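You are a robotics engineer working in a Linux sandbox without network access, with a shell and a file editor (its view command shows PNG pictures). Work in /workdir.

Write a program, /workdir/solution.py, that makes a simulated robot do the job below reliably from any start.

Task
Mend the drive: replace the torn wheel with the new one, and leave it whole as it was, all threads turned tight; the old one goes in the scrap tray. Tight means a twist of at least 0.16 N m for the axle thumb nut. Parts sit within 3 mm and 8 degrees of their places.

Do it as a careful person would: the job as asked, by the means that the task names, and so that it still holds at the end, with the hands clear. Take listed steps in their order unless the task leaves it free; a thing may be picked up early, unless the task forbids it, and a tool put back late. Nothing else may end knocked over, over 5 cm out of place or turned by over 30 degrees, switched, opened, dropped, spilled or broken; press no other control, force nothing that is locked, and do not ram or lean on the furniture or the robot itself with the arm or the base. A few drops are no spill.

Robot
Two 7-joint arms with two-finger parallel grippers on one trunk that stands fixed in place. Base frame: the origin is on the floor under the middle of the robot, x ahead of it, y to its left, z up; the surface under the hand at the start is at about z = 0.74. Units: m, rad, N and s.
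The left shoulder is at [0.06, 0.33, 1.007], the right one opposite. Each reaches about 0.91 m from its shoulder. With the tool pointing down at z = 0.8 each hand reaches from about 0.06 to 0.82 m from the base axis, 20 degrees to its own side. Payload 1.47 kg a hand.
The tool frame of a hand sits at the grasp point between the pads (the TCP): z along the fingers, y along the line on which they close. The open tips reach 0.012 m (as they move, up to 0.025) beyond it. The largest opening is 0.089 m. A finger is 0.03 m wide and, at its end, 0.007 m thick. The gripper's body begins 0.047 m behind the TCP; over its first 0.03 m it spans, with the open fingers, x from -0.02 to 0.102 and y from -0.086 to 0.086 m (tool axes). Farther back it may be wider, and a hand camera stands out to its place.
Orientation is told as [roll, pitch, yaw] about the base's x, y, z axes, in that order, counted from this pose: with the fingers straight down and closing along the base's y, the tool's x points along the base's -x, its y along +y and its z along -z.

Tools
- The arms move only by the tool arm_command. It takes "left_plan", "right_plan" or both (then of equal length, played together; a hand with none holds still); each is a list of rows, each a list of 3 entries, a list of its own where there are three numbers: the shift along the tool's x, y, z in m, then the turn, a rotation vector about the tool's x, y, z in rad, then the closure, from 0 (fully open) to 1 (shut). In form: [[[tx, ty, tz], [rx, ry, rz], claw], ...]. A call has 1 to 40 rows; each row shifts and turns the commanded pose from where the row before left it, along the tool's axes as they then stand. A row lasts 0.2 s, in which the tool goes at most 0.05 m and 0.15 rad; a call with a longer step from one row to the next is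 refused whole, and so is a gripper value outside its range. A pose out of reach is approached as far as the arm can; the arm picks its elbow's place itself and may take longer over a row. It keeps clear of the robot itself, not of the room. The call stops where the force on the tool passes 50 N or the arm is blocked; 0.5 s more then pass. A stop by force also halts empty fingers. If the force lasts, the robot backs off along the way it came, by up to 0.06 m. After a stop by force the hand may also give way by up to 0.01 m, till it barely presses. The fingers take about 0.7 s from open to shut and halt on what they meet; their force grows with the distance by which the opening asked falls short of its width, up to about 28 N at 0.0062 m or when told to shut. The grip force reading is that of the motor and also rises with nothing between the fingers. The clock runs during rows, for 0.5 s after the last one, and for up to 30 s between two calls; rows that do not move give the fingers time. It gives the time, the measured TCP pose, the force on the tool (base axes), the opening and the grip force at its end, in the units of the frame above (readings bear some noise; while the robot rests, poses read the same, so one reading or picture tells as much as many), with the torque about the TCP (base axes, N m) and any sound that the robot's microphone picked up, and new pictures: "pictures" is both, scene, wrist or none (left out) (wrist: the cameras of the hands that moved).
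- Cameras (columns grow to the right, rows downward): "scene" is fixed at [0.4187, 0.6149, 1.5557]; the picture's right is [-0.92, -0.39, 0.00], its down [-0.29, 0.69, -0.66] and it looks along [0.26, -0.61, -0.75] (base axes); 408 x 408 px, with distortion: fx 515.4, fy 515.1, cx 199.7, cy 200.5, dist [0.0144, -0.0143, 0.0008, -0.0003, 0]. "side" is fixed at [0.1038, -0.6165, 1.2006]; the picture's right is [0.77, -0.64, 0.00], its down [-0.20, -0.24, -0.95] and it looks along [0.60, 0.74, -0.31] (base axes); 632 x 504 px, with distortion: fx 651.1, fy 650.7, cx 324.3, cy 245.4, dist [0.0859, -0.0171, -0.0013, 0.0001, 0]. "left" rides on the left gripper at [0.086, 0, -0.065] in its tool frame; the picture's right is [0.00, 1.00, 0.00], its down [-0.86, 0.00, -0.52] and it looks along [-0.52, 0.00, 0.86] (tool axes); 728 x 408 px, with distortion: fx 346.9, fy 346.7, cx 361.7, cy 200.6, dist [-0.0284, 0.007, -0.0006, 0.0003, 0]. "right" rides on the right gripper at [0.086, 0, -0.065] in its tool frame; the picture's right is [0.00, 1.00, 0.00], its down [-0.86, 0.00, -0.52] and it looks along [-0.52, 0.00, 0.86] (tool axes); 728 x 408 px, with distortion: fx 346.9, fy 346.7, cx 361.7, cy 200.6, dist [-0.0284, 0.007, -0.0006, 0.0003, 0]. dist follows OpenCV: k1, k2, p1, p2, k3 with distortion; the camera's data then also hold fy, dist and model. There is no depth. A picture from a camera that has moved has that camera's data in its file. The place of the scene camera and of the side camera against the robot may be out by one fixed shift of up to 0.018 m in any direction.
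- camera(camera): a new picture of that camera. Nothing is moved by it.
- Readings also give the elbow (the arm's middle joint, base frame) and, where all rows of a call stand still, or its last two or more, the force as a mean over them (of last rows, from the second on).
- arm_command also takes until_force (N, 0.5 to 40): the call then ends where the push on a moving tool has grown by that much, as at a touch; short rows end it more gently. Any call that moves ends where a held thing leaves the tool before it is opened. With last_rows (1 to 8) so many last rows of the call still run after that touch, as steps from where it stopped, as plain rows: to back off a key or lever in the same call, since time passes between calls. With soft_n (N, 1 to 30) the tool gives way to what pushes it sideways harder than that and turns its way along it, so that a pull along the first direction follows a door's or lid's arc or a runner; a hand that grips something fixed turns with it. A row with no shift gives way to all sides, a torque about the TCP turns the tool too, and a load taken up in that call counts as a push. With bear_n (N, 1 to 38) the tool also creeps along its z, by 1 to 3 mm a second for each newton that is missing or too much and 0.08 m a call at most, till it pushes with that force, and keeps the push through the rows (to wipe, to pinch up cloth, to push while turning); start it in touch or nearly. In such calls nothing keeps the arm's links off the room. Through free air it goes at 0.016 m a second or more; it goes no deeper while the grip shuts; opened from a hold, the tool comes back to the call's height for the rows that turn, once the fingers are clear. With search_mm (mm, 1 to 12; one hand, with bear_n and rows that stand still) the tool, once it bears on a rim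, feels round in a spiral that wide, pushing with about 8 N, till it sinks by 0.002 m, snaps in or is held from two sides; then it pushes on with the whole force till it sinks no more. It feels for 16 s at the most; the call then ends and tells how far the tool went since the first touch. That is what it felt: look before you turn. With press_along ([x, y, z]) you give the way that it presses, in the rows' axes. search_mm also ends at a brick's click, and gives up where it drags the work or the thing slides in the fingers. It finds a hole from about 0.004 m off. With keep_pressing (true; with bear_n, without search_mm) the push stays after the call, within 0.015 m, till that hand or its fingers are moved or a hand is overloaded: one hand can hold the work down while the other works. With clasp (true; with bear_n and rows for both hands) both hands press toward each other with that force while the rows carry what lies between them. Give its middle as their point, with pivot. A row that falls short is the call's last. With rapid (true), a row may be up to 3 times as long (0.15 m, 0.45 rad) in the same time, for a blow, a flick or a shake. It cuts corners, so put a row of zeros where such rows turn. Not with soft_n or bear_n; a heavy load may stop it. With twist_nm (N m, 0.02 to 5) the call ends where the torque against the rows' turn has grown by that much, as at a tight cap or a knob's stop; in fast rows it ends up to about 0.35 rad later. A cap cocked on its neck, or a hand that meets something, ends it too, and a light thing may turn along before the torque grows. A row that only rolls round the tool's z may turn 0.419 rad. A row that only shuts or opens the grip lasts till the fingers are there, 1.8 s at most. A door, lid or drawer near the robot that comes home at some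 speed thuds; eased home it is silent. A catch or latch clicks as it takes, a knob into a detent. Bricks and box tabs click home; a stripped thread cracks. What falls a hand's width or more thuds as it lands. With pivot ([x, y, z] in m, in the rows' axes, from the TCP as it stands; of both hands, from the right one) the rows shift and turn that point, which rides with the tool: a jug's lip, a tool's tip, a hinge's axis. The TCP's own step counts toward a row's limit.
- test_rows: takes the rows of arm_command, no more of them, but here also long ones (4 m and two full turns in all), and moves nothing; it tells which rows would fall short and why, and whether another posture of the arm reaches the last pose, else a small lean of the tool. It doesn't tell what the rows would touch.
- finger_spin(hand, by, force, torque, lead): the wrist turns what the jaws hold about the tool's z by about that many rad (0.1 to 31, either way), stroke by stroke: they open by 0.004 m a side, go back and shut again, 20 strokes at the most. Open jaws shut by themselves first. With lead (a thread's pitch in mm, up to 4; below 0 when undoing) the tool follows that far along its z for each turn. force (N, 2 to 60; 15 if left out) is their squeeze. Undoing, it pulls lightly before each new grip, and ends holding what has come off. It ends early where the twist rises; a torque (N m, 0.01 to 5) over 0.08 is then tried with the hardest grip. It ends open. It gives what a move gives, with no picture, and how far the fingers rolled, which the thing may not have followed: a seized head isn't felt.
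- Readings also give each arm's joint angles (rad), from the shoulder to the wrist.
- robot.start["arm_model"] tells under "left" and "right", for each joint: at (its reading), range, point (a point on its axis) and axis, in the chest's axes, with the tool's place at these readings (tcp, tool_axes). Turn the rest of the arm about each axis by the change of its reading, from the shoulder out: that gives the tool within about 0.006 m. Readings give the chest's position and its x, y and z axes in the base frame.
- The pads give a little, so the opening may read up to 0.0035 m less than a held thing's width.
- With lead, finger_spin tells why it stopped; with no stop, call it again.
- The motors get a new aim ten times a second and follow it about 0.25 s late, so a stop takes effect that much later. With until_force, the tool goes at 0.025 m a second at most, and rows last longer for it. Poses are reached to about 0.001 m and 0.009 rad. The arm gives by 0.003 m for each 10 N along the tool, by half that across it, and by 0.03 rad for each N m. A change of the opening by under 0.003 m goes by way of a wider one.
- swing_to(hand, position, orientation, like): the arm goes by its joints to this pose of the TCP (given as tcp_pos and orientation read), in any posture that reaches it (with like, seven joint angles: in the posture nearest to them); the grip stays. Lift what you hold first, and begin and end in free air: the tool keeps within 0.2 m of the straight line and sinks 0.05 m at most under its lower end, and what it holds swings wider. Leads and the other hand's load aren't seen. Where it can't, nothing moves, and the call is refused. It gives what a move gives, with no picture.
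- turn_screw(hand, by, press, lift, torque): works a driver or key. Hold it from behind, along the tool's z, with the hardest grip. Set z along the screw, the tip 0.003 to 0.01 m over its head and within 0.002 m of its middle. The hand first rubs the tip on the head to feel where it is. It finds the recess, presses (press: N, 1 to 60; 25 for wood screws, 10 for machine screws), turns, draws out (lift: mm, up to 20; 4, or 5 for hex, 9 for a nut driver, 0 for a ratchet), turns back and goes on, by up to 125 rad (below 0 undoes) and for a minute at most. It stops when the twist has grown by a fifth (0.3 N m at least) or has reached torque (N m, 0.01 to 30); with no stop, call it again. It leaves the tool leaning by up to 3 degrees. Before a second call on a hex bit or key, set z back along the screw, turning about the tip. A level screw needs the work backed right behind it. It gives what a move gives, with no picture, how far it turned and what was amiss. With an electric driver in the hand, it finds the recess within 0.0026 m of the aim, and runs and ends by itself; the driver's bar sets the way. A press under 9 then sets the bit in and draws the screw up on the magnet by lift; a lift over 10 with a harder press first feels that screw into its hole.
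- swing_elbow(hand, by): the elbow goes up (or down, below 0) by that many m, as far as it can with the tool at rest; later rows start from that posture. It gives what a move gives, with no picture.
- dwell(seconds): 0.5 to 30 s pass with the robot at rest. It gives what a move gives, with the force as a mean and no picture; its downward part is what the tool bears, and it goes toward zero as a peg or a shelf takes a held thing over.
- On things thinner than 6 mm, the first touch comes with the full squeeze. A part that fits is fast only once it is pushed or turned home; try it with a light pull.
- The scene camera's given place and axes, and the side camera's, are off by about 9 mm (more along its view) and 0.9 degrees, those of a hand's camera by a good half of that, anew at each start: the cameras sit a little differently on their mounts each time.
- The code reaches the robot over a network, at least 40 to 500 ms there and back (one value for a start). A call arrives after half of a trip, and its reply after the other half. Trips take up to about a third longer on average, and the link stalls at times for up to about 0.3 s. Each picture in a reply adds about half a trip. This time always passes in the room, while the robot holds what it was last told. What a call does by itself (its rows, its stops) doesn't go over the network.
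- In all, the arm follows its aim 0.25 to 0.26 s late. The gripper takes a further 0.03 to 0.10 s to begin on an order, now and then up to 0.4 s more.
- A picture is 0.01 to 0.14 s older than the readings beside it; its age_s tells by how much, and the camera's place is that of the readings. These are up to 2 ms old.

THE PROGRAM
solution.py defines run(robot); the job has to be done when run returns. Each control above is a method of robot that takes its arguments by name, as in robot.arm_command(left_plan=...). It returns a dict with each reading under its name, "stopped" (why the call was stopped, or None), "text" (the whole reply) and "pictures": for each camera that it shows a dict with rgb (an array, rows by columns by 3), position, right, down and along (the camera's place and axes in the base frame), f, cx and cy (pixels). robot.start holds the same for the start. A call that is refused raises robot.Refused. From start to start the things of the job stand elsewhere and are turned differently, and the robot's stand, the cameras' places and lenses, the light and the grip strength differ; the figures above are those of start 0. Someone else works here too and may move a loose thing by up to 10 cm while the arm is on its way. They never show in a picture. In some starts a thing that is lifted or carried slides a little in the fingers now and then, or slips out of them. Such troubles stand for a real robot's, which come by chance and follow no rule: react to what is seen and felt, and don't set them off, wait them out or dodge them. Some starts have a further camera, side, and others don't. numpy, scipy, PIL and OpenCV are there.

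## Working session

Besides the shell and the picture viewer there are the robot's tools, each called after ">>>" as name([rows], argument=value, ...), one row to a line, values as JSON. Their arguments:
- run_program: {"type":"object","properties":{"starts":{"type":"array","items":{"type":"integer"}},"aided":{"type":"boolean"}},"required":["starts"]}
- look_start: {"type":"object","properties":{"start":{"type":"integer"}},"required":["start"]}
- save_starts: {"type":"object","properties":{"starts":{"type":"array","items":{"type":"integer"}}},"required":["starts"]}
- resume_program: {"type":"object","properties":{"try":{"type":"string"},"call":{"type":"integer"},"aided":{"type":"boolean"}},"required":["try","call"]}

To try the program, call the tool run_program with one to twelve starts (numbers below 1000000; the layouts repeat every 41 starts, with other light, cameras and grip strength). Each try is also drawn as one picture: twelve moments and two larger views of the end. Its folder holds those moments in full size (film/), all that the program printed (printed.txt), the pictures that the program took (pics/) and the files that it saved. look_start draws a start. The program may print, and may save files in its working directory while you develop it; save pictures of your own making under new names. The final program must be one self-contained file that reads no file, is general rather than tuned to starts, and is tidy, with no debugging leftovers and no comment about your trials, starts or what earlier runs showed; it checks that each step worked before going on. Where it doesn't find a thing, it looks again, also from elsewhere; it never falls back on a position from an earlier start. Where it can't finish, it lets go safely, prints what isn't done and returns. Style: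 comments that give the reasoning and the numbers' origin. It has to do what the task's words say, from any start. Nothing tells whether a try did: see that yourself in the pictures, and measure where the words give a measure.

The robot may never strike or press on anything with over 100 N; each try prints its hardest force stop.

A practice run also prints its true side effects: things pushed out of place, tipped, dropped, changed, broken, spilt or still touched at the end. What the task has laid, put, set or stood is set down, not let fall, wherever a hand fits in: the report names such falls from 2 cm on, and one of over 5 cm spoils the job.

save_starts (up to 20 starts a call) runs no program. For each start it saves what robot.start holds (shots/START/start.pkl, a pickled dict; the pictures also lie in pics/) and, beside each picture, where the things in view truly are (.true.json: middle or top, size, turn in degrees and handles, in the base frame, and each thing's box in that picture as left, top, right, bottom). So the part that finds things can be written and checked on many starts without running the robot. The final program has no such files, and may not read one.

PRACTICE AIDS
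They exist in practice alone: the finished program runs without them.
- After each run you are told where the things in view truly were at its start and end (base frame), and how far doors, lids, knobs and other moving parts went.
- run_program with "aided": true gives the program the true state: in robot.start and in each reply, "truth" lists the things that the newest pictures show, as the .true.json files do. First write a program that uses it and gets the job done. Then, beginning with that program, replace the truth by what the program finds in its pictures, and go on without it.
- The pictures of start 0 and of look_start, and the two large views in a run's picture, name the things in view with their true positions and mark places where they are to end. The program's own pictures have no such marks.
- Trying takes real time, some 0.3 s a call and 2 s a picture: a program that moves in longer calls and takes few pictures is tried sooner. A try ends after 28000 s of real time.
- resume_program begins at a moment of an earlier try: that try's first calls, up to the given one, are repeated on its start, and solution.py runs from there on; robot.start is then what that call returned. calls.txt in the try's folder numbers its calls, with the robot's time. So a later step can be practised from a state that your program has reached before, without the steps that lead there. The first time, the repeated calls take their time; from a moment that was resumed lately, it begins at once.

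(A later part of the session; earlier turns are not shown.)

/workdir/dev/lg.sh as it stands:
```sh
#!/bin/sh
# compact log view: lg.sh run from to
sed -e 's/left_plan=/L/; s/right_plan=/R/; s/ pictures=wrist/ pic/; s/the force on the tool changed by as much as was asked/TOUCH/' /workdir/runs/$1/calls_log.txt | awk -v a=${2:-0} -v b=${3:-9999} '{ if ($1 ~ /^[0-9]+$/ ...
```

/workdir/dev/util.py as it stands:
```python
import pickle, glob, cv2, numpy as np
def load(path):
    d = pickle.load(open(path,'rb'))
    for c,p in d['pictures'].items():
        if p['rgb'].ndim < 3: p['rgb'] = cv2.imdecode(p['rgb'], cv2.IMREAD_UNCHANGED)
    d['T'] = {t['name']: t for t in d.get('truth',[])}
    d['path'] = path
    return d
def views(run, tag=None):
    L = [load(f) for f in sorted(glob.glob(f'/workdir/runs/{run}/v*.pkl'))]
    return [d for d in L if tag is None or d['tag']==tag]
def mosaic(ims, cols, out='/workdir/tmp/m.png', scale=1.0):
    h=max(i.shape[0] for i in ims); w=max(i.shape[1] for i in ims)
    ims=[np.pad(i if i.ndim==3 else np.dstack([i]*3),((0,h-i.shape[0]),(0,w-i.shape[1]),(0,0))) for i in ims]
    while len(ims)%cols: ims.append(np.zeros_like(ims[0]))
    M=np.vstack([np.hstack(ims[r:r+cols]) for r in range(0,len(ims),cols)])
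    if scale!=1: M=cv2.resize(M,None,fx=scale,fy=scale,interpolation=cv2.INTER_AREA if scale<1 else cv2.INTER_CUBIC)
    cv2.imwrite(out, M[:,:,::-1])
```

>>> run_program(starts=[61,62,63,64,65,66,67,68,69,70,91,93], aided=true)

```text
start 61: the program ran to its end; ended at 798 s after 212 calls; force stops 0; side effects: none; picture: runs/020_start61/film.png
truly, at the start (base frame, m): new wheel middle [0.627, -0.196, 0.757], turned -69.0 degrees; clamp disc middle [0.565, -0.03, 0.832], turned -90.0 degrees; axle thumb nut middle [0.565, -0.03, 0.846], turned -90.0 degrees; torn wheel middle [0.565, -0.03, 0.809], turned -90.0 degrees; scrap top [0.524, 0.256, 0.744], turned -129.0 degrees; scrap tray middle [0.524, 0.256, 0.752], turned -129.0 degrees
truly, at the end (base frame, m): new wheel middle [0.565, -0.03, 0.809], turned -29.0 degrees; clamp disc middle [0.565, -0.03, 0.832], turned -123.0 degrees; axle thumb nut middle [0.565, -0.03, 0.846], turned 163.0 degrees; torn wheel middle [0.526, 0.256, 0.761], turned -59.0 degrees; scrap top [0.524, 0.256, 0.744], turned -129.0 degrees; scrap tray middle [0.524, 0.256, 0.752], turned -129.0 degrees
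Trying again: INJECTED drop of the disc at r 0.050.
Trying again: INJECTED drop of the nut at r 0.069.
The drive is mended and its nut is tight.

start 62: the program ran to its end; ended at 1181 s after 353 calls; force stops 0; side effects: none; picture: runs/020_start62/film.png
truly, at the start (base frame, m): new wheel middle [0.67, -0.257, 0.757], turned 168.0 degrees; clamp disc middle [0.665, -0.08, 0.832], turned -90.0 degrees; axle thumb nut middle [0.665, -0.08, 0.846], turned -90.0 degrees; torn wheel middle [0.665, -0.08, 0.809], turned -90.0 degrees; scrap top [0.716, 0.157, 0.744], turned -97.0 degrees
truly, at the end (base frame, m): new wheel middle [0.665, -0.08, 0.809], turned -150.0 degrees; clamp disc middle [0.665, -0.08, 0.832], turned -50.0 degrees; axle thumb nut middle [0.665, -0.08, 0.846], turned 59.0 degrees; torn wheel middle [0.717, 0.158, 0.761], turned -8.0 degrees; scrap top [0.716, 0.157, 0.744], turned -97.0 degrees
Trying again: INJECTED drop of the nut at r 0.097.
Trying again: the nut does not come to stand there.
Trying again: INJECTED drop of the disc at r 0.078.
The drive is mended and its nut is tight.

start 63: the program ran to its end; ended at 934 s after 257 calls; force stops 0; side effects: none; picture: runs/020_start63/film.png
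truly, at the start (base frame, m): new wheel middle [0.514, -0.127, 0.757], turned -70.0 degrees; clamp disc middle [0.565, 0.07, 0.832], turned -90.0 degrees; axle thumb nut middle [0.565, 0.07, 0.846], turned -90.0 degrees; torn wheel middle [0.565, 0.07, 0.809], turned -90.0 degrees; scrap top [0.548, 0.308, 0.744], turned -128.0 degrees; scrap tray middle [0.548, 0.308, 0.752], turned -128.0 degrees
truly, at the end (base frame, m): new wheel middle [0.565, 0.07, 0.809], turned -30.0 degrees; clamp disc middle [0.565, 0.07, 0.832], turned 113.0 degrees; axle thumb nut middle [0.565, 0.07, 0.846], turned -136.0 degrees; torn wheel middle [0.551, 0.308, 0.761], turned -118.0 degrees; scrap top [0.548, 0.308, 0.744], turned -128.0 degrees; scrap tray middle [0.548, 0.308, 0.752], turned -128.0 degrees
Trying again: INJECTED drop of the nut at r 0.149.
Trying again: INJECTED drop of the disc at r 0.079.
The drive is mended and its nut is tight.

start 64: the program ran to its end; ended at 606 s after 224 calls; force stops 0; side effects: none; picture: runs/020_start64/film.png
truly, at the start (base frame, m): new wheel middle [0.718, -0.236, 0.757], turned 13.0 degrees; clamp disc middle [0.615, -0.13, 0.832], turned -90.0 degrees; axle thumb nut middle [0.615, -0.13, 0.846], turned -90.0 degrees; torn wheel middle [0.615, -0.13, 0.809], turned -90.0 degrees; scrap top [0.677, 0.08, 0.744], turned -84.0 degrees
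truly, at the end (base frame, m): new wheel middle [0.615, -0.13, 0.809], turned 30.0 degrees; clamp disc middle [0.615, -0.13, 0.832], turned -98.0 degrees; axle thumb nut middle [0.601, -0.355, 0.756], turned -162.0 degrees; torn wheel middle [0.677, 0.081, 0.761], turned -14.0 degrees; scrap top [0.677, 0.08, 0.744], turned -84.0 degrees; colour tile middle [0.555, 0.82, 0.749], turned -82.0 degrees; scrap tray middle [0.677, 0.08, 0.752], turned -84.0 degrees
Trying again: INJECTED drop of the disc at r 0.077.
Trying again: INJECTED drop of the nut at r 0.110.
Trying again: the right arm did not get through (it fell short).
Trying again: the right arm did not get through (it fell short).
Trying again: the right arm did not get through (it fell short).
Trying again: the right arm did not get through (it fell short).
Trying again: the right arm did not get through (it fell short).
Trying again: the right arm did not get through (it fell short).
Trying again: the right arm did not get through (it fell short).
Trying again: the right arm did not get through (it fell short).
Trying again: the right arm did not get through (it fell short).
Trying again: the right arm did not get through (it fell short).
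Trying again: the right arm did not get through (it fell short).
Trying again: the right arm did not get through (it fell short).
Trying again: the right arm did not get through (it fell short).
Trying again: the right arm did not get through (it fell short).
Trying again: the right arm did not get through (it fell short).
Trying again: the right arm did not get through (it fell short).
Trying again: the right arm did not get through (it fell short).
Trying again: the right arm did not get through (it fell short).
Trying again: the right arm did not get through (it fell short).
Trying again: the right arm did not get through (it fell short).
Trying again: the right arm did not get through (it fell short).
Trying again: the right arm did not get through (it fell short).
Trying again: the right arm did not get through (it fell short).
Trying again: the right arm did not get through (it fell short).
Trying again: the right arm did not get through (it fell short).
Trying again: the right arm did not get through (it fell short).
Trying again: the right arm did not get through (it fell short).
Trying again: the right arm did not get through (it fell short).
Trying again: the right arm did not get through (it fell short).
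Trying again: the right arm did not get through (it fell short).
Stopped: too many tries have failed.
While letting go: the right arm did not get through (it fell short).
Not done: put the nut on; turn the nut tight.

start 65: the program ran to its end; ended at 1592 s after 527 calls; force stops 0; side effects: wd nut on the floor; picture: runs/020_start65/film.png
truly, at the start (base frame, m): new wheel middle [0.618, -0.177, 0.757], turned 65.0 degrees; clamp disc middle [0.565, -0.03, 0.832], turned -90.0 degrees; axle thumb nut middle [0.565, -0.03, 0.846], turned -90.0 degrees; torn wheel middle [0.565, -0.03, 0.809], turned -90.0 degrees; scrap top [0.513, 0.223, 0.744], turned -69.0 degrees; scrap tray middle [0.513, 0.223, 0.752], turned -69.0 degrees
truly, at the end (base frame, m): new wheel middle [0.57, -0.303, 0.757], turned 20.0 degrees; clamp disc middle [0.664, -0.146, 0.746], turned 4.0 degrees; axle thumb nut middle [0.982, -1.845, 0.015], turned -100.0 degrees; torn wheel middle [0.514, 0.225, 0.761], turned -79.0 degrees; scrap top [0.513, 0.223, 0.744], turned -69.0 degrees; scrap tray middle [0.513, 0.223, 0.752], turned -69.0 degrees
Trying again: the new wheel slipped out of the fingers.
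Trying again: INJECTED drop of the disc at r 0.056.
Trying again: INJECTED drop of the nut at r 0.091.
Trying again: the disc slipped out of the fingers.
Trying again: the new wheel slipped out of the fingers.
Stopped: the nut is nowhere to be seen.
Not done: put the new wheel on; put the disc on; put the nut on; turn the nut tight.

start 66: the program ran to its end; ended at 637 s after 204 calls; force stops 0; side effects: none; picture: runs/020_start66/film.png
truly, at the start (base frame, m): new wheel middle [0.493, -0.216, 0.757], turned 65.0 degrees; clamp disc middle [0.565, -0.03, 0.832], turned -90.0 degrees; axle thumb nut middle [0.565, -0.03, 0.846], turned -90.0 degrees; torn wheel middle [0.565, -0.03, 0.809], turned -90.0 degrees; scrap top [0.508, 0.159, 0.744], turned -129.0 degrees; scrap tray middle [0.508, 0.159, 0.752], turned -129.0 degrees
truly, at the end (base frame, m): new wheel middle [0.565, -0.03, 0.809], turned 90.0 degrees; clamp disc middle [0.565, -0.03, 0.832], turned -137.0 degrees; axle thumb nut middle [0.471, -0.032, 0.756], turned -49.0 degrees; torn wheel middle [0.508, 0.159, 0.761], turned -59.0 degrees; scrap top [0.508, 0.159, 0.744], turned -129.0 degrees; scrap tray middle [0.508, 0.159, 0.752], turned -129.0 degrees
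Trying again: INJECTED drop of the disc at r 0.036.
Trying again: INJECTED drop of the nut at r 0.051.
Trying again: the right arm did not get through (it fell short).
Trying again: the right arm did not get through (it fell short).
Trying again: the right arm did not get through (it fell short).
Trying again: the right arm did not get through (it fell short).
Trying again: the right arm did not get through (it fell short).
Trying again: the right arm did not get through (it fell short).
Trying again: the right arm did not get through (it fell short).
Trying again: the right arm did not get through (it fell short).
Trying again: the right arm did not get through (it fell short).
Trying again: the right arm did not get through (it fell short).
Trying again: the right arm did not get through (it fell short).
Trying again: the right arm did not get through (it fell short).
Trying again: the right arm did not get through (it fell short).
Trying again: the right arm did not get through (it fell short).
Trying again: the right arm did not get through (it fell short).
Trying again: the right arm did not get through (it fell short).
Trying again: the right arm did not get through (it fell short).
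Trying again: the right arm did not get through (it fell short).
Trying again: the right arm did not get through (it fell short).
Trying again: the right arm did not get through (it fell short).
Trying again: the right arm did not get through (it fell short).
Trying again: the right arm did not get through (it fell short).
Trying again: the right arm did not get through (it fell short).
Trying again: the right arm did not get through (it fell short).
Trying again: the right arm did not get through (it fell short).
Trying again: the right arm did not get through (it fell short).
Trying again: the right arm did not get through (it fell short).
Trying again: the right arm did not get through (it fell short).
Trying again: the right arm did not get through (it fell short).
Trying again: the right arm did not get through (it fell short).
Trying again: the right arm did not get through (it fell short).
Stopped: too many tries have failed.
While letting go: the right arm did not get through (it fell short).
Not done: put the nut on; turn the nut tight.

start 67: the program ran to its end; ended at 907 s after 239 calls; force stops 0; side effects: none; picture: runs/020_start67/film.png
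truly, at the start (base frame, m): new wheel middle [0.457, -0.273, 0.757], turned 152.0 degrees; clamp disc middle [0.615, -0.08, 0.832], turned -90.0 degrees; axle thumb nut middle [0.615, -0.08, 0.846], turned -90.0 degrees; torn wheel middle [0.615, -0.08, 0.809], turned -90.0 degrees; scrap top [0.613, 0.146, 0.744], turned -117.0 degrees; scrap tray middle [0.613, 0.146, 0.752], turned -117.0 degrees
truly, at the end (base frame, m): new wheel middle [0.615, -0.08, 0.809], turned 150.0 degrees; clamp disc middle [0.615, -0.08, 0.832], turned 178.0 degrees; axle thumb nut middle [0.615, -0.08, 0.846], turned 16.0 degrees; torn wheel middle [0.612, 0.147, 0.761], turned -67.0 degrees; scrap top [0.613, 0.146, 0.744], turned -117.0 degrees
Trying again: INJECTED drop of the nut at r 0.119.
Trying again: the disc is not where it was.
Trying again: INJECTED drop of the disc at r 0.078.
The drive is mended and its nut is tight.

start 68: the program ran to its end; ended at 997 s after 317 calls; force stops 0; side effects: none; picture: runs/020_start68/film.png
truly, at the start (base frame, m): new wheel middle [0.821, -0.3, 0.757], turned -2.0 degrees; clamp disc middle [0.665, -0.08, 0.832], turned -90.0 degrees; axle thumb nut middle [0.665, -0.08, 0.846], turned -90.0 degrees; torn wheel middle [0.665, -0.08, 0.809], turned -90.0 degrees; scrap top [0.695, 0.129, 0.744], turned -71.0 degrees
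truly, at the end (base frame, m): new wheel middle [0.665, -0.08, 0.809], turned -90.0 degrees; clamp disc middle [0.665, -0.08, 0.832], turned 18.0 degrees; axle thumb nut middle [0.665, -0.08, 0.846], turned 75.0 degrees; torn wheel middle [0.696, 0.129, 0.761], turned -1.0 degrees; scrap top [0.695, 0.129, 0.744], turned -71.0 degrees
Trying again: INJECTED drop of the nut at r 0.086.
Trying again: INJECTED drop of the disc at r 0.006.
The drive is mended and its nut is tight.

start 69: the program ran to its end; ended at 1280 s after 377 calls; force stops 0; side effects: none; picture: runs/020_start69/film.png
truly, at the start (base frame, m): new wheel middle [0.415, -0.037, 0.757], turned 144.0 degrees; clamp disc middle [0.565, -0.03, 0.832], turned -90.0 degrees; axle thumb nut middle [0.565, -0.03, 0.846], turned -90.0 degrees; torn wheel middle [0.565, -0.03, 0.809], turned -90.0 degrees; scrap top [0.536, 0.217, 0.744], turned -99.0 degrees; scrap tray middle [0.536, 0.217, 0.752], turned -99.0 degrees
truly, at the end (base frame, m): new wheel middle [0.565, -0.03, 0.809], turned 150.0 degrees; clamp disc middle [0.565, -0.03, 0.832], turned 36.0 degrees; axle thumb nut middle [0.565, -0.03, 0.846], turned -34.0 degrees; torn wheel middle [0.536, 0.216, 0.761], turned -29.0 degrees; scrap top [0.536, 0.217, 0.744], turned -99.0 degrees; scrap tray middle [0.536, 0.217, 0.752], turned -99.0 degrees
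Trying again: INJECTED drop of the nut at r 0.046.
Trying again: INJECTED drop of the disc at r 0.044.
The drive is mended and its nut is tight.

start 70: the program ran to its end; ended at 1058 s after 306 calls; force stops 0; side effects: none; picture: runs/020_start70/film.png
truly, at the start (base frame, m): new wheel middle [0.411, -0.164, 0.757], turned 157.0 degrees; clamp disc middle [0.565, -0.03, 0.832], turned -90.0 degrees; axle thumb nut middle [0.565, -0.03, 0.846], turned -90.0 degrees; torn wheel middle [0.565, -0.03, 0.809], turned -90.0 degrees; scrap top [0.615, 0.23, 0.744], turned -67.0 degrees; scrap tray middle [0.615, 0.23, 0.752], turned -67.0 degrees
truly, at the end (base frame, m): new wheel middle [0.565, -0.03, 0.809], turned -149.0 degrees; clamp disc middle [0.565, -0.03, 0.832], turned -58.0 degrees; axle thumb nut middle [0.565, -0.03, 0.846], turned 19.0 degrees; torn wheel middle [0.616, 0.229, 0.761], turned -57.0 degrees; scrap top [0.615, 0.23, 0.744], turned -67.0 degrees; scrap tray middle [0.615, 0.23, 0.752], turned -67.0 degrees
Trying again: INJECTED drop of the disc at r 0.039.
Trying again: INJECTED drop of the nut at r 0.032.
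The drive is mended and its nut is tight.

start 91: the program ran to its end; ended at 5348 s after 2144 calls; force stops 0; side effects: wd nut on the floor; picture: runs/020_start91/film.png
truly, at the start (base frame, m): new wheel middle [0.737, 0.014, 0.757], turned 175.0 degrees; clamp disc middle [0.615, 0.02, 0.832], turned -90.0 degrees; axle thumb nut middle [0.615, 0.02, 0.846], turned -90.0 degrees; torn wheel middle [0.615, 0.02, 0.809], turned -90.0 degrees; scrap top [0.671, 0.281, 0.744], turned -57.0 degrees; scrap tray middle [0.671, 0.281, 0.752], turned -57.0 degrees
truly, at the end (base frame, m): new wheel middle [0.474, -0.109, 0.757], turned 80.0 degrees; clamp disc middle [0.491, 0.086, 0.746], turned 53.0 degrees; axle thumb nut middle [-3.541, -0.779, 0.016], turned 79.0 degrees; torn wheel middle [0.67, 0.281, 0.761], turned -47.0 degrees; scrap tray middle [0.671, 0.281, 0.752], turned -57.0 degrees
Trying again: INJECTED drop of the disc at r 0.009.
Trying again: INJECTED drop of the nut at r 0.054.
Trying again: the disc slipped out of the fingers.
Trying again: the disc slipped out of the fingers.
Trying again: the disc slipped out of the fingers.
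Trying again: the disc slipped out of the fingers.
Trying again: the disc slipped out of the fingers.
Stopped: too many tries have failed.
Not done: put the new wheel on; put the disc on; put the nut on; turn the nut tight.

start 93: the program ran to its end; ended at 364 s after 94 calls; force stops 0; side effects: none; picture: runs/020_start93/film.png
truly, at the start (base frame, m): new wheel middle [0.748, -0.392, 0.757], turned -85.0 degrees; clamp disc middle [0.715, -0.13, 0.832], turned -90.0 degrees; axle thumb nut middle [0.715, -0.13, 0.846], turned -90.0 degrees; torn wheel middle [0.715, -0.13, 0.809], turned -90.0 degrees; scrap top [0.707, 0.13, 0.744], turned -61.0 degrees
truly, at the end (base frame, m): new wheel middle [0.748, -0.392, 0.757], turned -85.0 degrees; clamp disc middle [0.715, -0.13, 0.832], turned -90.0 degrees; axle thumb nut middle [0.553, -0.132, 0.748], turned 112.0 degrees; torn wheel middle [0.715, -0.13, 0.809], turned -90.0 degrees; scrap top [0.707, 0.13, 0.744], turned -61.0 degrees; colour tile middle [0.655, 0.82, 0.749], turned -82.0 degrees
ng again: the right arm did not get through (it fell short).
Trying again: the right arm did not get through (it fell short).
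Trying again: the right arm did not get through (it fell short).
Trying again: the right arm did not get through (it fell short).
Trying again: the right arm did not get through (it fell short).
Trying again: the right arm did not get through (it fell short).
Trying again: the right arm did not get through (it fell short).
Trying again: the right arm did not get through (it fell short).
Trying again: the right arm did not get through (it fell short).
Trying again: the right arm did not get through (it fell short).
Trying again: the right arm did not get through (it fell short).
Trying again: the right arm did not get through (it fell short).
Trying again: the right arm did not get through (it fell short).
Trying again: the right arm did not get through (it fell short).
Trying again: the right arm did not get through (it fell short).
Trying again: the right arm did not get through (it fell short).
Trying again: the right arm did not get through (it fell short).
Trying again: the right arm did not get through (it fell short).
Trying again: the right arm did not get through (it fell short).
Trying again: the right arm did not get through (it fell short).
Trying again: the right arm did not get through (it fell short).
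Trying again: the right arm did not get through (it fell short).
Trying again: the right arm did not get through (it fell short).
Trying again: the right arm did not get through (it fell short).
Trying again: the right arm did not get through (it fell short).
Trying again: the right arm did not get through (it fell short).
Trying again: the right arm did not get through (it fell short).
Trying again: the right arm did not get through (it fell short).
Trying again: the right arm did not get through (it fell short).
Trying again: the right arm did not get through (it fell short).
Trying again: the right arm did not get through (it fell short).
Trying again: the right arm did not get through (it fell short).
Trying again: the right arm did not get through (it fell short).
Trying again: the right arm did not get through (it fell short).
Trying again: the right arm did not get through (it fell short).
Stopped: too many tries have failed.
While letting go: the right arm did not get through (it fell short).
Not done: put the torn wheel in the scrap tray; put the new wheel on; put the disc on; put the nut on; turn the nut tight.
```

```bash
cd /workdir/dev; for r in 64 66 93; do n=$(grep -m1 -B1 "fell short" ../runs/020_start$r/calls_log.txt | head -1 | cut -d' ' -f1); echo "== $r"; ./lg.sh 020_start$r $((n-6)) $((n+3)) 220; done
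```

```text
== 64
188 573.6 inspect/travel/move  R29 [0.5666, -0.2493, 0.9197] [-0.001, 0.0, 1.642] F [0.5, 0.2, -0.7] Tz 0.02 w 0.0888 j237 0.915 0.977 -1.052  | 
189 574.3 search/inspect/look  R1 pic [0.5667, -0.2493, 0.9197] [-0.001, 0.0, 1.642] F [0.7, -0.2, -0.2] Tz -0.02 w 0.0888 j237 0.915 0.977 -1.052  | 
190 577.6 inspect/travel/move  R13 [0.5667, -0.2496, 0.9198] [-0.005, -0.004, 3.042] F [0.3, 0.2, -0.1] Tz 0.03 w 0.0888 j237 1.04 1.248 -2.339  | 
191 578.4 search/inspect/look  R1 pic [0.5668, -0.2496, 0.92] [-0.004, -0.004, 3.042] F [1.0, -0.2, 0.7] Tz 0.02 w 0.0888 j237 1.04 1.248 -2.339  | 
192 580.5 inspect/travel/move  R13 [0.5652, -0.2493, 0.9196] [-0.002, 0.004, -2.398] F [-0.9, 0.0, -0.2] Tz -0.04 w 0.0888 j237 1.203 1.527 -3.068  | 
193 581.3 search/inspect/look  R1 pic [0.5652, -0.2491, 0.9199] [0.0, 0.002, -2.4] F [0.0, 0.0, 0.4] Tz -0.03 w 0.0888 j237 1.201 1.525 -3.067  | 
194 582.2 travel/retire/move  R21 [0.5636, -0.2511, 0.9202] [0.009, 0.011, -2.391] F [-0.6, -0.5, 0.0] Tz -0.03 w 0.0888 j237 1.194 1.531 -3.061  | 
      # PRINT Trying again: the right arm did not get through (it fell short).
195 583.0 travel/retire/move  R21 [0.5614, -0.2529, 0.9201] [0.009, 0.01, -2.381] F [-0.2, -0.3, 0.0] Tz 0.0 w 0.0888 j237 1.19 1.534 -3.063  | 
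      # PRINT Trying again: the right arm did not get through (it fell short).
196 583.8 travel/retire/move  R21 [0.56, -0.2558, 0.9204] [0.009, 0.01, -2.372] F [0.2, -0.3, -0.5] Tz 0.01 w 0.0888 j237 1.21 1.567 -3.061  | 
      # PRINT Trying again: the right arm did not get through (it fell short).
197 584.6 travel/retire/move  R20 [0.5579, -0.2573, 0.9215] [0.01, 0.011, -2.363] F [0.5, -0.1, -0.2] Tz -0.03 w 0.0888 j237 1.206 1.571 -3.063  | 
      # PRINT Trying again: the right arm did not get through (it fell short).
== 66
167 571.7 inspect/travel/move  R13 [0.495, -0.0404, 0.9204] [-0.002, 0.002, -2.814] F [0.4, 0.7, -0.2] Tz 0.02 w 0.0889 j237 1.091 1.292 -2.344  | 
168 572.9 search/inspect/look  R1 pic [0.495, -0.0404, 0.9204] [-0.002, 0.002, -2.814] F [0.0, 0.0, -0.7] Tz -0.03 w 0.0889 j237 1.091 1.292 -2.344  | 
169 575.6 inspect/travel/move  R13 [0.4937, -0.0401, 0.9197] [-0.004, 0.003, -2.027] F [0.5, -0.2, -0.9] Tz 0.03 w 0.0889 j237 1.199 1.487 -3.061  | 
170 576.9 search/inspect/look  R1 pic [0.4938, -0.0402, 0.9199] [-0.004, 0.003, -2.028] F [-0.4, 0.4, 0.0] Tz -0.03 w 0.0889 j237 1.199 1.485 -3.061  | 
171 578.4 inspect/travel/move  R17 [0.4925, -0.0411, 0.9197] [0.007, 0.004, -2.011] F [-0.5, 1.0, 0.4] Tz 0.02 w 0.0889 j237 1.192 1.487 -3.065  | 
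172 579.6 search/inspect/look  R1 pic [0.4925, -0.0409, 0.9196] [0.005, 0.003, -2.01] F [-0.4, -0.2, 0.2] Tz 0.0 w 0.0889 j237 1.194 1.487 -3.065  | 
      # inspect nut True [0.67, 0.49] [ 0.4642 -0.0378  0.7558] err [-0.8 -0.5 -0.3] yaw 0.0 tilt 90 truth [0.471, -0.032, 0.756] tilt 90
173 586.5 lookouts/travel/move  R17 [0.4915, -0.0411, 0.9195] [0.005, 0.009, -1.995] F [-0.7, -0.2, 0.4] Tz -0.02 w 0.0889 j237 1.19 1.492 -3.07  | 
      # PRINT Trying again: the right arm did not get through (it fell short).
174 588.2 lookouts/travel/move  R17 [0.4899, -0.0413, 0.9196] [0.007, 0.012, -1.984] F [-0.3, 0.7, 0.5] Tz 0.0 w 0.0889 j237 1.21 1.529 -3.061  | 
      # PRINT Trying again: the right arm did not get through (it fell short).
175 589.9 travel/retire/move  R26 [0.4885, -0.0515, 0.9213] [0.007, 0.012, -1.967] F [0.2, -0.3, -0.9] Tz 0.0 w 0.0889 j237 1.199 1.539 -3.067  | 
      # PRINT Trying again: the right arm did not get through (it fell short).
176 591.5 travel/retire/move  R25 [0.4874, -0.0618, 0.9225] [0.016, 0.021, -1.949] F [-0.2, 0.8, 0.4] Tz 0.0 w 0.0889 j237 1.211 1.583 -3.056  | 
      # PRINT Trying again: the right arm did not get through (it fell short).
== 93
51 298.4 inspect/travel/move  R13 [0.5466, -0.1269, 0.9193] [0.0, 0.004, -3.01] F [-0.1, -0.7, -0.1] Tz 0.03 w 0.0889 j237 1.098 1.274 -2.358  | 
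52 299.3 search/inspect/look  R1 pic [0.5467, -0.1269, 0.9193] [0.0, 0.004, -3.01] F [-1.2, -0.8, 0.4] Tz 0.04 w 0.0889 j237 1.098 1.272 -2.358  | 
53 301.5 inspect/travel/move  R13 [0.5449, -0.127, 0.9195] [-0.002, 0.005, -2.244] F [-0.3, 0.0, 0.0] Tz 0.01 w 0.0889 j237 1.194 1.464 -3.058  | 
54 302.4 search/inspect/look  R1 pic [0.545, -0.127, 0.9197] [-0.002, 0.005, -2.246] F [-0.6, 0.1, 0.2] Tz -0.02 w 0.0889 j237 1.194 1.463 -3.058  | 
55 303.4 inspect/travel/move  R17 [0.5434, -0.1274, 0.9196] [0.007, 0.005, -2.227] F [-0.1, 0.4, -0.1] Tz 0.01 w 0.0889 j237 1.187 1.464 -3.06  | 
56 304.3 search/inspect/look  R1 pic [0.5435, -0.1274, 0.9194] [0.007, 0.005, -2.229] F [-0.7, -0.3, -0.8] Tz -0.04 w 0.0889 j237 1.189 1.464 -3.06  | 
      # inspect nut True [0.87, 0.77, 0.76, 0.79] [ 0.5525 -0.1328  0.7562] err [-0.6 -0.9  0.2] yaw 0.0 tilt 179 truth [0.553, -0.132, 0.748] tilt 180
57 311.7 lookouts/travel/move  R20 [0.5425, -0.1267, 0.9197] [0.007, 0.005, -2.213] F [-0.3, -1.0, -0.5] Tz 0.03 w 0.0889 j237 1.187 1.466 -3.068  | 
      # PRINT Trying again: the right arm did not get through (it fell short).
58 313.2 lookouts/travel/move  R19 [0.5404, -0.1261, 0.9197] [0.005, 0.012, -2.197] F [-0.8, -0.6, 0.0] Tz -0.03 w 0.0889 j237 1.204 1.508 -3.061  | 
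      # PRINT Trying again: the right arm did not get through (it fell short).
59 314.7 travel/retire/move  R24 [0.5377, -0.1345, 0.9207] [0.014, 0.012, -2.18] F [0.1, 0.4, -0.5] Tz 0.03 w 0.0889 j237 1.194 1.515 -3.061  | 
      # PRINT Trying again: the right arm did not get through (it fell short).
60 316.1 travel/retire/move  R23 [0.5345, -0.1429, 0.922] [0.014, 0.023, -2.153] F [1.0, 0.2, -0.2] Tz 0.01 w 0.0889 j237 1.213 1.571 -3.061  | 
      # PRINT Trying again: the right arm did not get through (it fell short).
```

```bash
cd /workdir/dev; ./lg.sh 020_start93 41 52 200;  ./lg.sh 020_start64 180 188 200; python3 - <<'EOF'
from util import *
for n in (50,52,54):
    try:
        d=load(f'/workdir/runs/020_start93/v{n:03d}.pkl'); print(n,d['right_joint angles'],d['right_orientation'],d['right_elbow'])
    except Exception as e: print(e)
d=load('/workdir/shots/0/start.pkl'); print(d['arm_model']['right']['range'])
EOF
```

```text
41 241.2 follow_nut/settle/move  R3 [0.7145, -0.1305, 0.8713] [-0.004, -0.004, 0.0] F [0.3, -0.3, 0.7] Tz -0.01 w 0.0481 j237 0.929 0.489 -2.672  | 
42 271.8 take/unscrew/spin finger_spin by=-31.0 force=15 torque=0.5 lead=-1.25 [0.7149, -0.1301, 0.8769] [-0.005, -0.005, 0.173] F [-0.3, 0.5, -0.3] Tz 0.0 w 0.0322 j237 0.929 0.517 -2.836 {'fingers r
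43 272.9 shift/take/work_fingers  R2 [0.7149, -0.1301, 0.8767] [-0.005, -0.005, 0.173] F [-0.2, -0.4, -0.1] Tz 0.0 w 0.0322 j237 0.929 0.517 -2.836  | 
44 274.0 take/lift/feel  R2 until_force=10 [0.7151, -0.1299, 0.8821] [-0.005, -0.007, 0.173] F [0.3, 0.0, 0.0] Tz 0.0 w 0.0322 j237 0.927 0.518 -2.838  | 
45 275.6 lift/rise/move  R4 [0.7153, -0.1298, 0.9203] [-0.005, -0.007, 0.173] F [-0.6, 0.3, -0.1] Tz 0.02 w 0.0322 j237 0.918 0.52 -2.855  | 
46 277.9 shift/travel/move  R8 [0.587, -0.1287, 0.9197] [-0.002, -0.002, -0.434] F [-0.3, -0.7, -0.6] Tz -0.02 w 0.0312 j237 0.401 0.532 -2.19  | 
47 285.7 shift/move  R32 [0.5868, -0.1278, 0.9405] [0.11, 1.046, -2.646] F [-0.1, 0.6, -0.9] Tz 0.01 w 0.0312 j237 0.492 1.239 -0.815  | 
48 287.9 shift  R8 [0.5466, -0.1266, 0.9405] [0.11, 1.046, -2.646] F [1.0, 0.7, -0.5] Tz -0.02 w 0.0438 j237 0.44 1.368 -0.752 {'heard': 'thud'} | 
      # PRINT Trying again: INJECTED drop of the nut at r 0.147.
49 294.1 inspect/travel/move  R27 [0.5465, -0.1272, 0.9202] [0.0, -0.002, 1.881] F [-0.7, -0.3, 0.8] Tz 0.03 w 0.0889 j237 1.002 1.037 -1.061  | 
50 294.9 search/inspect/look  R1 pic [0.5465, -0.1272, 0.9201] [0.0, -0.002, 1.881] F [-0.1, 0.7, -0.6] Tz 0.01 w 0.0889 j237 1.002 1.037 -1.061  | 
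51 298.4 inspect/travel/move  R13 [0.5466, -0.1269, 0.9193] [0.0, 0.004, -3.01] F [-0.1, -0.7, -0.1] Tz 0.03 w 0.0889 j237 1.098 1.274 -2.358  | 
52 299.3 search/inspect/look  R1 pic [0.5467, -0.1269, 0.9193] [0.0, 0.004, -3.01] F [-1.2, -0.8, 0.4] Tz 0.04 w 0.0889 j237 1.098 1.272 -2.358  | 
180 547.6 approach/confirm/look  R1 pic [0.4939, -0.088, 0.7918] [0.003, -0.001, 0.0] F [0.4, -0.4, 0.2] Tz 0.02 w 0.047 j237 0.403 0.501 -2.423  | 
      # recognise nut True [1.0] [ 0.4934 -0.0877  0.74  ] err [-0.6  0.3  0. ] yaw 0.0 tilt 0 truth [0.494, -0.088, 0.748] tilt 0
181 548.9 approach/settle/move  R3 [0.4938, -0.0881, 0.7929] [0.004, -0.002, 0.009] F [-0.6, -0.3, 0.2] Tz 0.0 w 0.047 j237 0.4 0.503 -2.431  | 
182 550.9 take/approach/feel  R7 until_force=6 [0.4931, -0.0871, 0.7673] [-0.002, 0.005, 0.009] F [-0.7, 0.1, 0.4] Tz -0.01 w 0.047 j237 0.463 0.471 -2.395  | 
183 552.1 shift/take/work_fingers  R2 [0.4937, -0.0872, 0.7674] [-0.007, 0.0, 0.0] F [-0.8, -0.9, 0.4] Tz -0.01 w 0.0322 j237 0.461 0.464 -2.377  | 
184 554.7 lift/rise/move  R10 [0.4925, -0.0879, 0.9202] [-0.007, 0.0, 0.0] F [0.2, 0.3, -0.9] Tz 0.0 w 0.0322 j237 0.162 0.588 -2.546  | 
185 556.9 shift/travel/move  R8 [0.58, -0.2124, 0.919] [-0.002, -0.002, -0.578] F [-0.8, -0.3, -0.3] Tz 0.01 w 0.0322 j237 0.274 0.412 -2.251  | 
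186 564.6 shift/move  R31 [0.5808, -0.2128, 0.9405] [0.333, 1.012, -2.529] F [-0.2, 0.1, -0.1] Tz 0.0 w 0.0322 j237 0.396 1.312 -0.817  | 
187 567.2 shift  R10 [0.5665, -0.2492, 0.9399] [0.333, 1.012, -2.529] F [-0.1, -1.1, -0.2] Tz -0.03 w 0.0431 j237 0.387 1.45 -0.766 {'heard': 'thud'} | 
      # PRINT Trying again: INJECTED drop of the nut at r 0.110.
188 573.6 inspect/travel/move  R29 [0.5666, -0.2493, 0.9197] [-0.001, 0.0, 1.642] F [0.5, 0.2, -0.7] Tz 0.02 w 0.0888 j237 0.915 0.977 -1.052  | 
50 [-0.005, 1.002, 1.037, 1.019, 2.328, -1.487, -1.061] [0.0, -0.002, 1.881] [0.3216, -0.2862, 1.1416]
52 [-0.068, 1.098, 1.272, 1.054, 2.121, -1.566, -2.358] [0.0, 0.004, -3.01] [0.3306, -0.298, 1.1282]
54 [-0.103, 1.194, 1.463, 1.087, 1.955, -1.649, -3.058] [-0.002, 0.005, -2.246] [0.338, -0.3045, 1.1103]
[[-3.05433, 3.05433], [-2.02458, 2.05949], [-3.05433, 3.05433], [-0.05236, 3.15905], [-3.05433, 3.05433], [-1.65806, 3.10669], [-3.05433, 3.05433]]
```

```bash
cd /workdir/dev; python3 summ.py 020_start61 020_start62 020_start63 020_start67 020_start68 020_start69 020_start70 | grep -v "is mended" | cut -c1-175
```

```text
== 020_start61
109 411.0 deliver/slip_on/sink  R5 bear_n=8 search_mm=4 [0.5661, -0.0306, 0.84] [0.01, -0.009, -0.002] F [-0.3, 0.6, -2.7] w 0.0298 | stopped in row 5 (right hand): it sank an
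   126 PRINT Trying again: INJECTED drop of the disc at r 0.050.
   134 inspect disc True 0.88 [ 0.5295 -0.0287 0.8263] err [ 0.5 -0.7 0.3] tilt 0 truth [0.529, -0.028, 0.832] tilt 0
   167 PRINT Trying again: INJECTED drop of the nut at r 0.069.
   179 inspect nut True 0.92 [ 0.5278 -0.1371 0.74 ] err [ 0.8 -0.1 0. ] tilt 0 truth [0.527, -0.137, 0.748] tilt 0
== 020_start62
   25 recognise scrap tray True 0.69 [0.7204 0.1585 0.74 ] err [4.4 1.5 0.5] yaw -0.5 tilt 0 truth [0.716, 0.157, 0.752] tilt 0
   46 PRINT Trying again: INJECTED drop of the nut at r 0.097.
   54 inspect nut True 0.90 [ 0.5397 -0.1832 0.7565] err [-0. -0.4 0.5] tilt 178 truth [0.54, -0.183, 0.748] tilt 180
   63 GRIP nut lean 47 rel 130 a 11 d 2.1
   68 LAND nut tip 100 lean 31
   80 inspect nut True 0.86 [ 0.524 -0.0751 0.7557] err [-0. -0.4 -0.3] tilt 90 truth [0.529, -0.081, 0.756] tilt 90
   89 GRIP nut lean 11 rel 100 a 6 d 3.3
   95 LAND nut tip 40 lean 60
   98 PRINT Trying again: the nut does not come to stand there.
   107 LAND nut tip 40 lean 60
   127 inspect nut True 0.88 [ 0.5507 -0.1533 0.74 ] err [-0.3 -0.3 0. ] tilt 0 truth [0.551, -0.153, 0.748] tilt 0
   217 PRINT Trying again: INJECTED drop of the disc at r 0.078.
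   225 inspect disc True 0.91 [ 0.6328 -0.1336 0.7539] err [-0.5 -0.7 0.8] tilt 7 truth [0.634, -0.133, 0.759] tilt 172
   253 inspect disc True 0.89 [ 0.6328 -0.1337 0.7533] err [-0.4 -0.7 0.3] tilt 7 truth [0.634, -0.133, 0.759] tilt 172
   263 GRIP disc lean 9 rel 0 a 1 d 1.6
== 020_start63
   43 PRINT Trying again: INJECTED drop of the nut at r 0.149.
   51 inspect nut True 0.96 [0.4644 0.0829 0.74 ] err [-0.6 -0.1 0. ] tilt 0 truth [0.465, 0.083, 0.748] tilt 0
   119 PRINT Trying again: INJECTED drop of the disc at r 0.079.
   127 inspect disc True 0.91 [0.4976 0.0232 0.749 ] err [ 0.3 -0.4 0.5] tilt 23 truth [0.495, 0.024, 0.754] tilt 157
   157 inspect disc True 0.88 [0.4976 0.0231 0.7489] err [ 0.3 -0.4 0.5] tilt 23 truth [0.495, 0.024, 0.754] tilt 157
   168 GRIP disc lean 22 rel 0 a 0 d 3.5
   190 hold new wheel 0.74 [ -1.4 0.4 -48. ] rel 0.7 err [ 14.9 178.8 131.1] yaw 10.7 tilt 1 truth [0.551, -0.108, 0.757] tilt 0
   192 hold new wheel 0.82 [ -1.2 0.4 -48.3] rel 1.1 err [ 13.3 177.5 116.9] yaw 11.2 tilt 1 truth [0.551, -0.108, 0.757] tilt 0
   197 hold new wheel 0.80 [ -1.3 0. -48.5] rel 0.6 err [ 13.6 177.3 52.2] yaw 11.3 tilt 1 truth [0.551, -0.108, 0.757] tilt 0
   201 recognise new wheel True 0.94 [0.5646 0.0694 0.792 ] err [ 13.6 177.4 52. ] yaw 11.5 tilt 0 truth [0.551, -0.108, 0.757] tilt 0
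== 020_start67
   50 PRINT Trying again: INJECTED drop of the nut at r 0.119.
   60 inspect nut True 0.88 [ 0.5386 -0.0486 0.7559] err [-0. 0.3 -0.2] tilt 91 truth [0.537, -0.041, 0.756] tilt 90
   70 GRIP nut lean 31 rel 90 a 10 d -1.4
   76 hold nut 0.83 [ 22.3 -0.3 -29.3] rel 89.6 err [-0.1 -0.2 -2.6] tilt 40 truth [0.608, -0.207, 0.895] tilt 42
   76 LAND nut tip 40 lean 50
   88 inspect nut True 0.88 [ 0.6123 -0.2125 0.74 ] err [0.3 0.5 0. ] tilt 0 truth [0.612, -0.213, 0.748] tilt 0
   155 recognise disc False 0.03 {'centre': [0.528, 0.027, 0.746], 'tilt': 0}
   155 PRINT Trying again: the disc is not where it was.
   164 inspect disc True 0.87 [0.5274 0.0274 0.74 ] err [-0.6 0.4 0. ] tilt 0 truth [0.528, 0.027, 0.746] tilt 0
   174 PRINT Trying again: INJECTED drop of the disc at r 0.078.
   182 inspect disc True 0.92 [ 0.5365 -0.0398 0.7457] err [-0. 0.2 0.5] tilt 14 truth [0.535, -0.04, 0.751] tilt 166
   189 GRIP disc lean 13 rel 0 a -0 d 3.7
== 020_start68
   52 PRINT Trying again: INJECTED drop of the nut at r 0.086.
   60 inspect nut True 0.91 [ 0.5992 -0.1896 0.7563] err [-0.7 0.3 0.3] tilt 179 truth [0.6, -0.19, 0.748] tilt 180
   69 GRIP nut lean 48 rel 130 a 11 d 1.3
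   74 LAND nut tip 100 lean 31
   86 inspect nut True 0.82 [ 0.517 -0.0832 0.7557] err [ 0.1 -0.4 -0.3] tilt 90 truth [0.523, -0.088, 0.756] tilt 90
   95 GRIP nut lean 20 rel 70 a 7 d 1.9
   101 hold nut 0.35 [ -2. 0.4 -28.5] rel 71.5 err [ 0.5 2.6 -0.4] tilt 40 truth [0.625, -0.212, 0.902] tilt 39
   101 LAND nut tip 40 lean 32
   113 inspect nut True 0.89 [ 0.6218 -0.2131 0.74 ] err [-0.2 -0.1 0. ] tilt 0 truth [0.622, -0.213, 0.748] tilt 0
   181 GRIP new wheel lean 10 rel 10 a -0 d 3.8
   185 LAND new wheel tip 0 lean 10
   224 PRINT Trying again: INJECTED drop of the disc at r 0.006.
   232 inspect disc True 0.86 [0.7125 0.0321 0.7629] err [-0.5 -0.2 1. ] tilt 89 truth [0.711, 0.038, 0.762] tilt 90
   242 GRIP disc lean 39 rel 50 a 12 d 3.8
   248 hold disc 0.30 [ 8.5 0.6 -25.2] rel 50.5 err [ 1.7 0.2 -0.2] tilt 20 truth [0.53, -0.09, 0.908] tilt 160
   248 LAND disc tip 20 lean 30
   251 hold disc 0.25 [ 8.5 0.6 -25.2] rel 50.5 err [ 1.2 0.3 -0.5] tilt 20 truth [0.53, -0.088, 0.757] tilt 160
   262 inspect disc True 0.94 [ 0.5289 -0.0884 0.74 ] err [-0.1 -0.4 0. ] tilt 0 truth [0.529, -0.088, 0.746] tilt 180
== 020_start69
   45 PRINT Trying again: INJECTED drop of the nut at r 0.046.
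   56 inspect nut False 0.53 {'centre': [0.547, 0.007, 0.786], 'tilt': 65}
   90 inspect nut False 0.35 {'centre': [0.547, 0.007, 0.786], 'tilt': 65}
   100 inspect nut False 0.57 {'centre': [0.547, 0.007, 0.786], 'tilt': 65}
   130 inspect nut False 0.53 {'centre': [0.547, 0.007, 0.786], 'tilt': 65}
   165 inspect nut False 0.49 {'centre': [0.547, 0.007, 0.786], 'tilt': 65}
   176 inspect nut False 0.30 {'centre': [0.547, 0.007, 0.786], 'tilt': 65}
   187 hold torn wheel 0.70 [ 0.4 0.1 -46.9] rel 0.4 err [-27.9 248.6 80.2] yaw 1.2 tilt 1 truth [0.565, -0.03, 0.809] tilt 0
   194 recognise torn wheel True 0.90 [0.5362 0.2153 0.744 ] err [-28.8 245.3 -48. ] yaw 1.7 tilt 0 truth [0.565, -0.03, 0.809] tilt 0
   202 inspect nut True 0.82 [ 0.4796 -0.0008 0.7564] err [-67.3 -8. -37.6] tilt 179 truth [0.547, 0.007, 0.786] tilt 66
   215 hold new wheel 0.85 [ -0.5 0.3 -48. ] rel 0.4 err [ 114.9 -246.4 130.8] yaw -23.6 tilt 0 truth [0.415, -0.037, 0.757] tilt 0
   221 recognise new wheel True 1.00 [ 0.5308 -0.2839 0.74 ] err [ 115.8 -246.9 0. ] yaw -24.1 tilt 0 truth [0.415, -0.037, 0.757] tilt 0
   229 inspect nut True 0.89 [ 0.4791 -0.0001 0.7566] err [-67.6 -7.2 -37.4] tilt 178 truth [0.547, 0.007, 0.786] tilt 66
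   233 recognise nut True 0.85 [0.4786 0.0002 0.7563] err [-68.3 -6.8 -37.7] tilt 179 truth [0.547, 0.007, 0.786] tilt 66
   236 recognise nut True 0.89 [0.4782 0.0003 0.7564] err [-68.6 -6.7 -37.6] tilt 179 truth [0.547, 0.007, 0.786] tilt 66
   237 GRIP nut lean 51 rel 130 a 10 d 1.2
   242 LAND nut tip 100 lean 30
   257 inspect nut True 0.81 [0.4552 0.0544 0.7558] err [ 0.3 -0.6 -0.3] tilt 90 truth [0.455, 0.063, 0.756] tilt 90
   268 GRIP nut lean 30 rel 60 a 0 d 6.4
   271 hold nut 0.63 [ -6.2 -0.1 -26.5] rel 60.5 err [ 0.5 1.4 -3.5] tilt 90 truth [0.454, 0.063, 0.904] tilt 90
   273 hold nut 0.37 [ -6.2 -0.1 -26.5] rel 60.5 err [ 3.3 -2.9 -0.2] tilt 30 truth [0.432, -0.026, 0.901] tilt 30
   273 LAND nut tip 30 lean 31
   285 inspect nut True 0.90 [ 0.4284 -0.0233 0.74 ] err [ 0.4 -0.3 0. ] tilt 0 truth [0.428, -0.023, 0.748] tilt 0
   315 PRINT Trying again: INJECTED drop of the disc at r 0.044.
   323 inspect disc True 0.87 [ 0.5316 -0.0201 0.8258] err [-0.4 -0.1 -0.2] tilt 0 truth [0.532, -0.02, 0.832] tilt 0
340 1070.5 deliver/slip_on/sink  R5 bear_n=8 search_mm=4 [0.565, -0.0292, 0.8508] [-0.003, 0.005, -0.18] F [-0.6, -1.3, 1.2] w 0.0447 | stopped in row 5 (right hand): it sank 
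== 020_start70
111 420.7 deliver/slip_on/sink  L5 bear_n=8 search_mm=4 [0.5666, -0.028, 0.8406] [-0.019, 0.014, 0.52] F [1.1, 1.0, -1.8] w 0.0342 | stopped in row 5 (left hand): it sank and 
   130 PRINT Trying again: INJECTED drop of the disc at r 0.039.
   138 inspect disc True 0.88 [ 0.4719 -0.0591 0.74 ] err [ 0.9 -0.1 0. ] tilt 0 truth [0.471, -0.059, 0.746] tilt 0
   148 GRIP disc lean 0 rel 0 a 8 d 4.2
   193 PRINT Trying again: INJECTED drop of the nut at r 0.032.
   208 inspect nut False 0.16 {'centre': [0.504, -0.265, 0.748], 'tilt': 180}
   218 inspect nut True 0.88 [ 0.5039 -0.2652 0.7565] err [ 0.2 -0.2 0.5] tilt 178 truth [0.504, -0.265, 0.748] tilt 180
   228 GRIP nut lean 48 rel 130 a 11 d 2.8
   233 LAND nut tip 100 lean 30
   245 inspect nut True 0.85 [ 0.4278 -0.0175 0.7558] err [-0.1 0.4 -0.2] tilt 90 truth [0.433, -0.024, 0.756] tilt 90
   254 GRIP nut lean 10 rel 100 a 4 d 4.8
   260 LAND nut tip 40 lean 59
   272 inspect nut True 0.89 [ 0.5748 -0.1714 0.74 ] err [0.8 0.6 0. ] tilt 0 truth [0.574, -0.172, 0.748] tilt 0
288 873.0 deliver/slip_on/sink  R5 bear_n=8 search_mm=4 [0.5648, -0.0306, 0.8736] [0.012, 0.023, 1.047] F [0.1, -0.4, -0.1] w 0.0312 | stopped in row 5 (right hand): it sank a
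```

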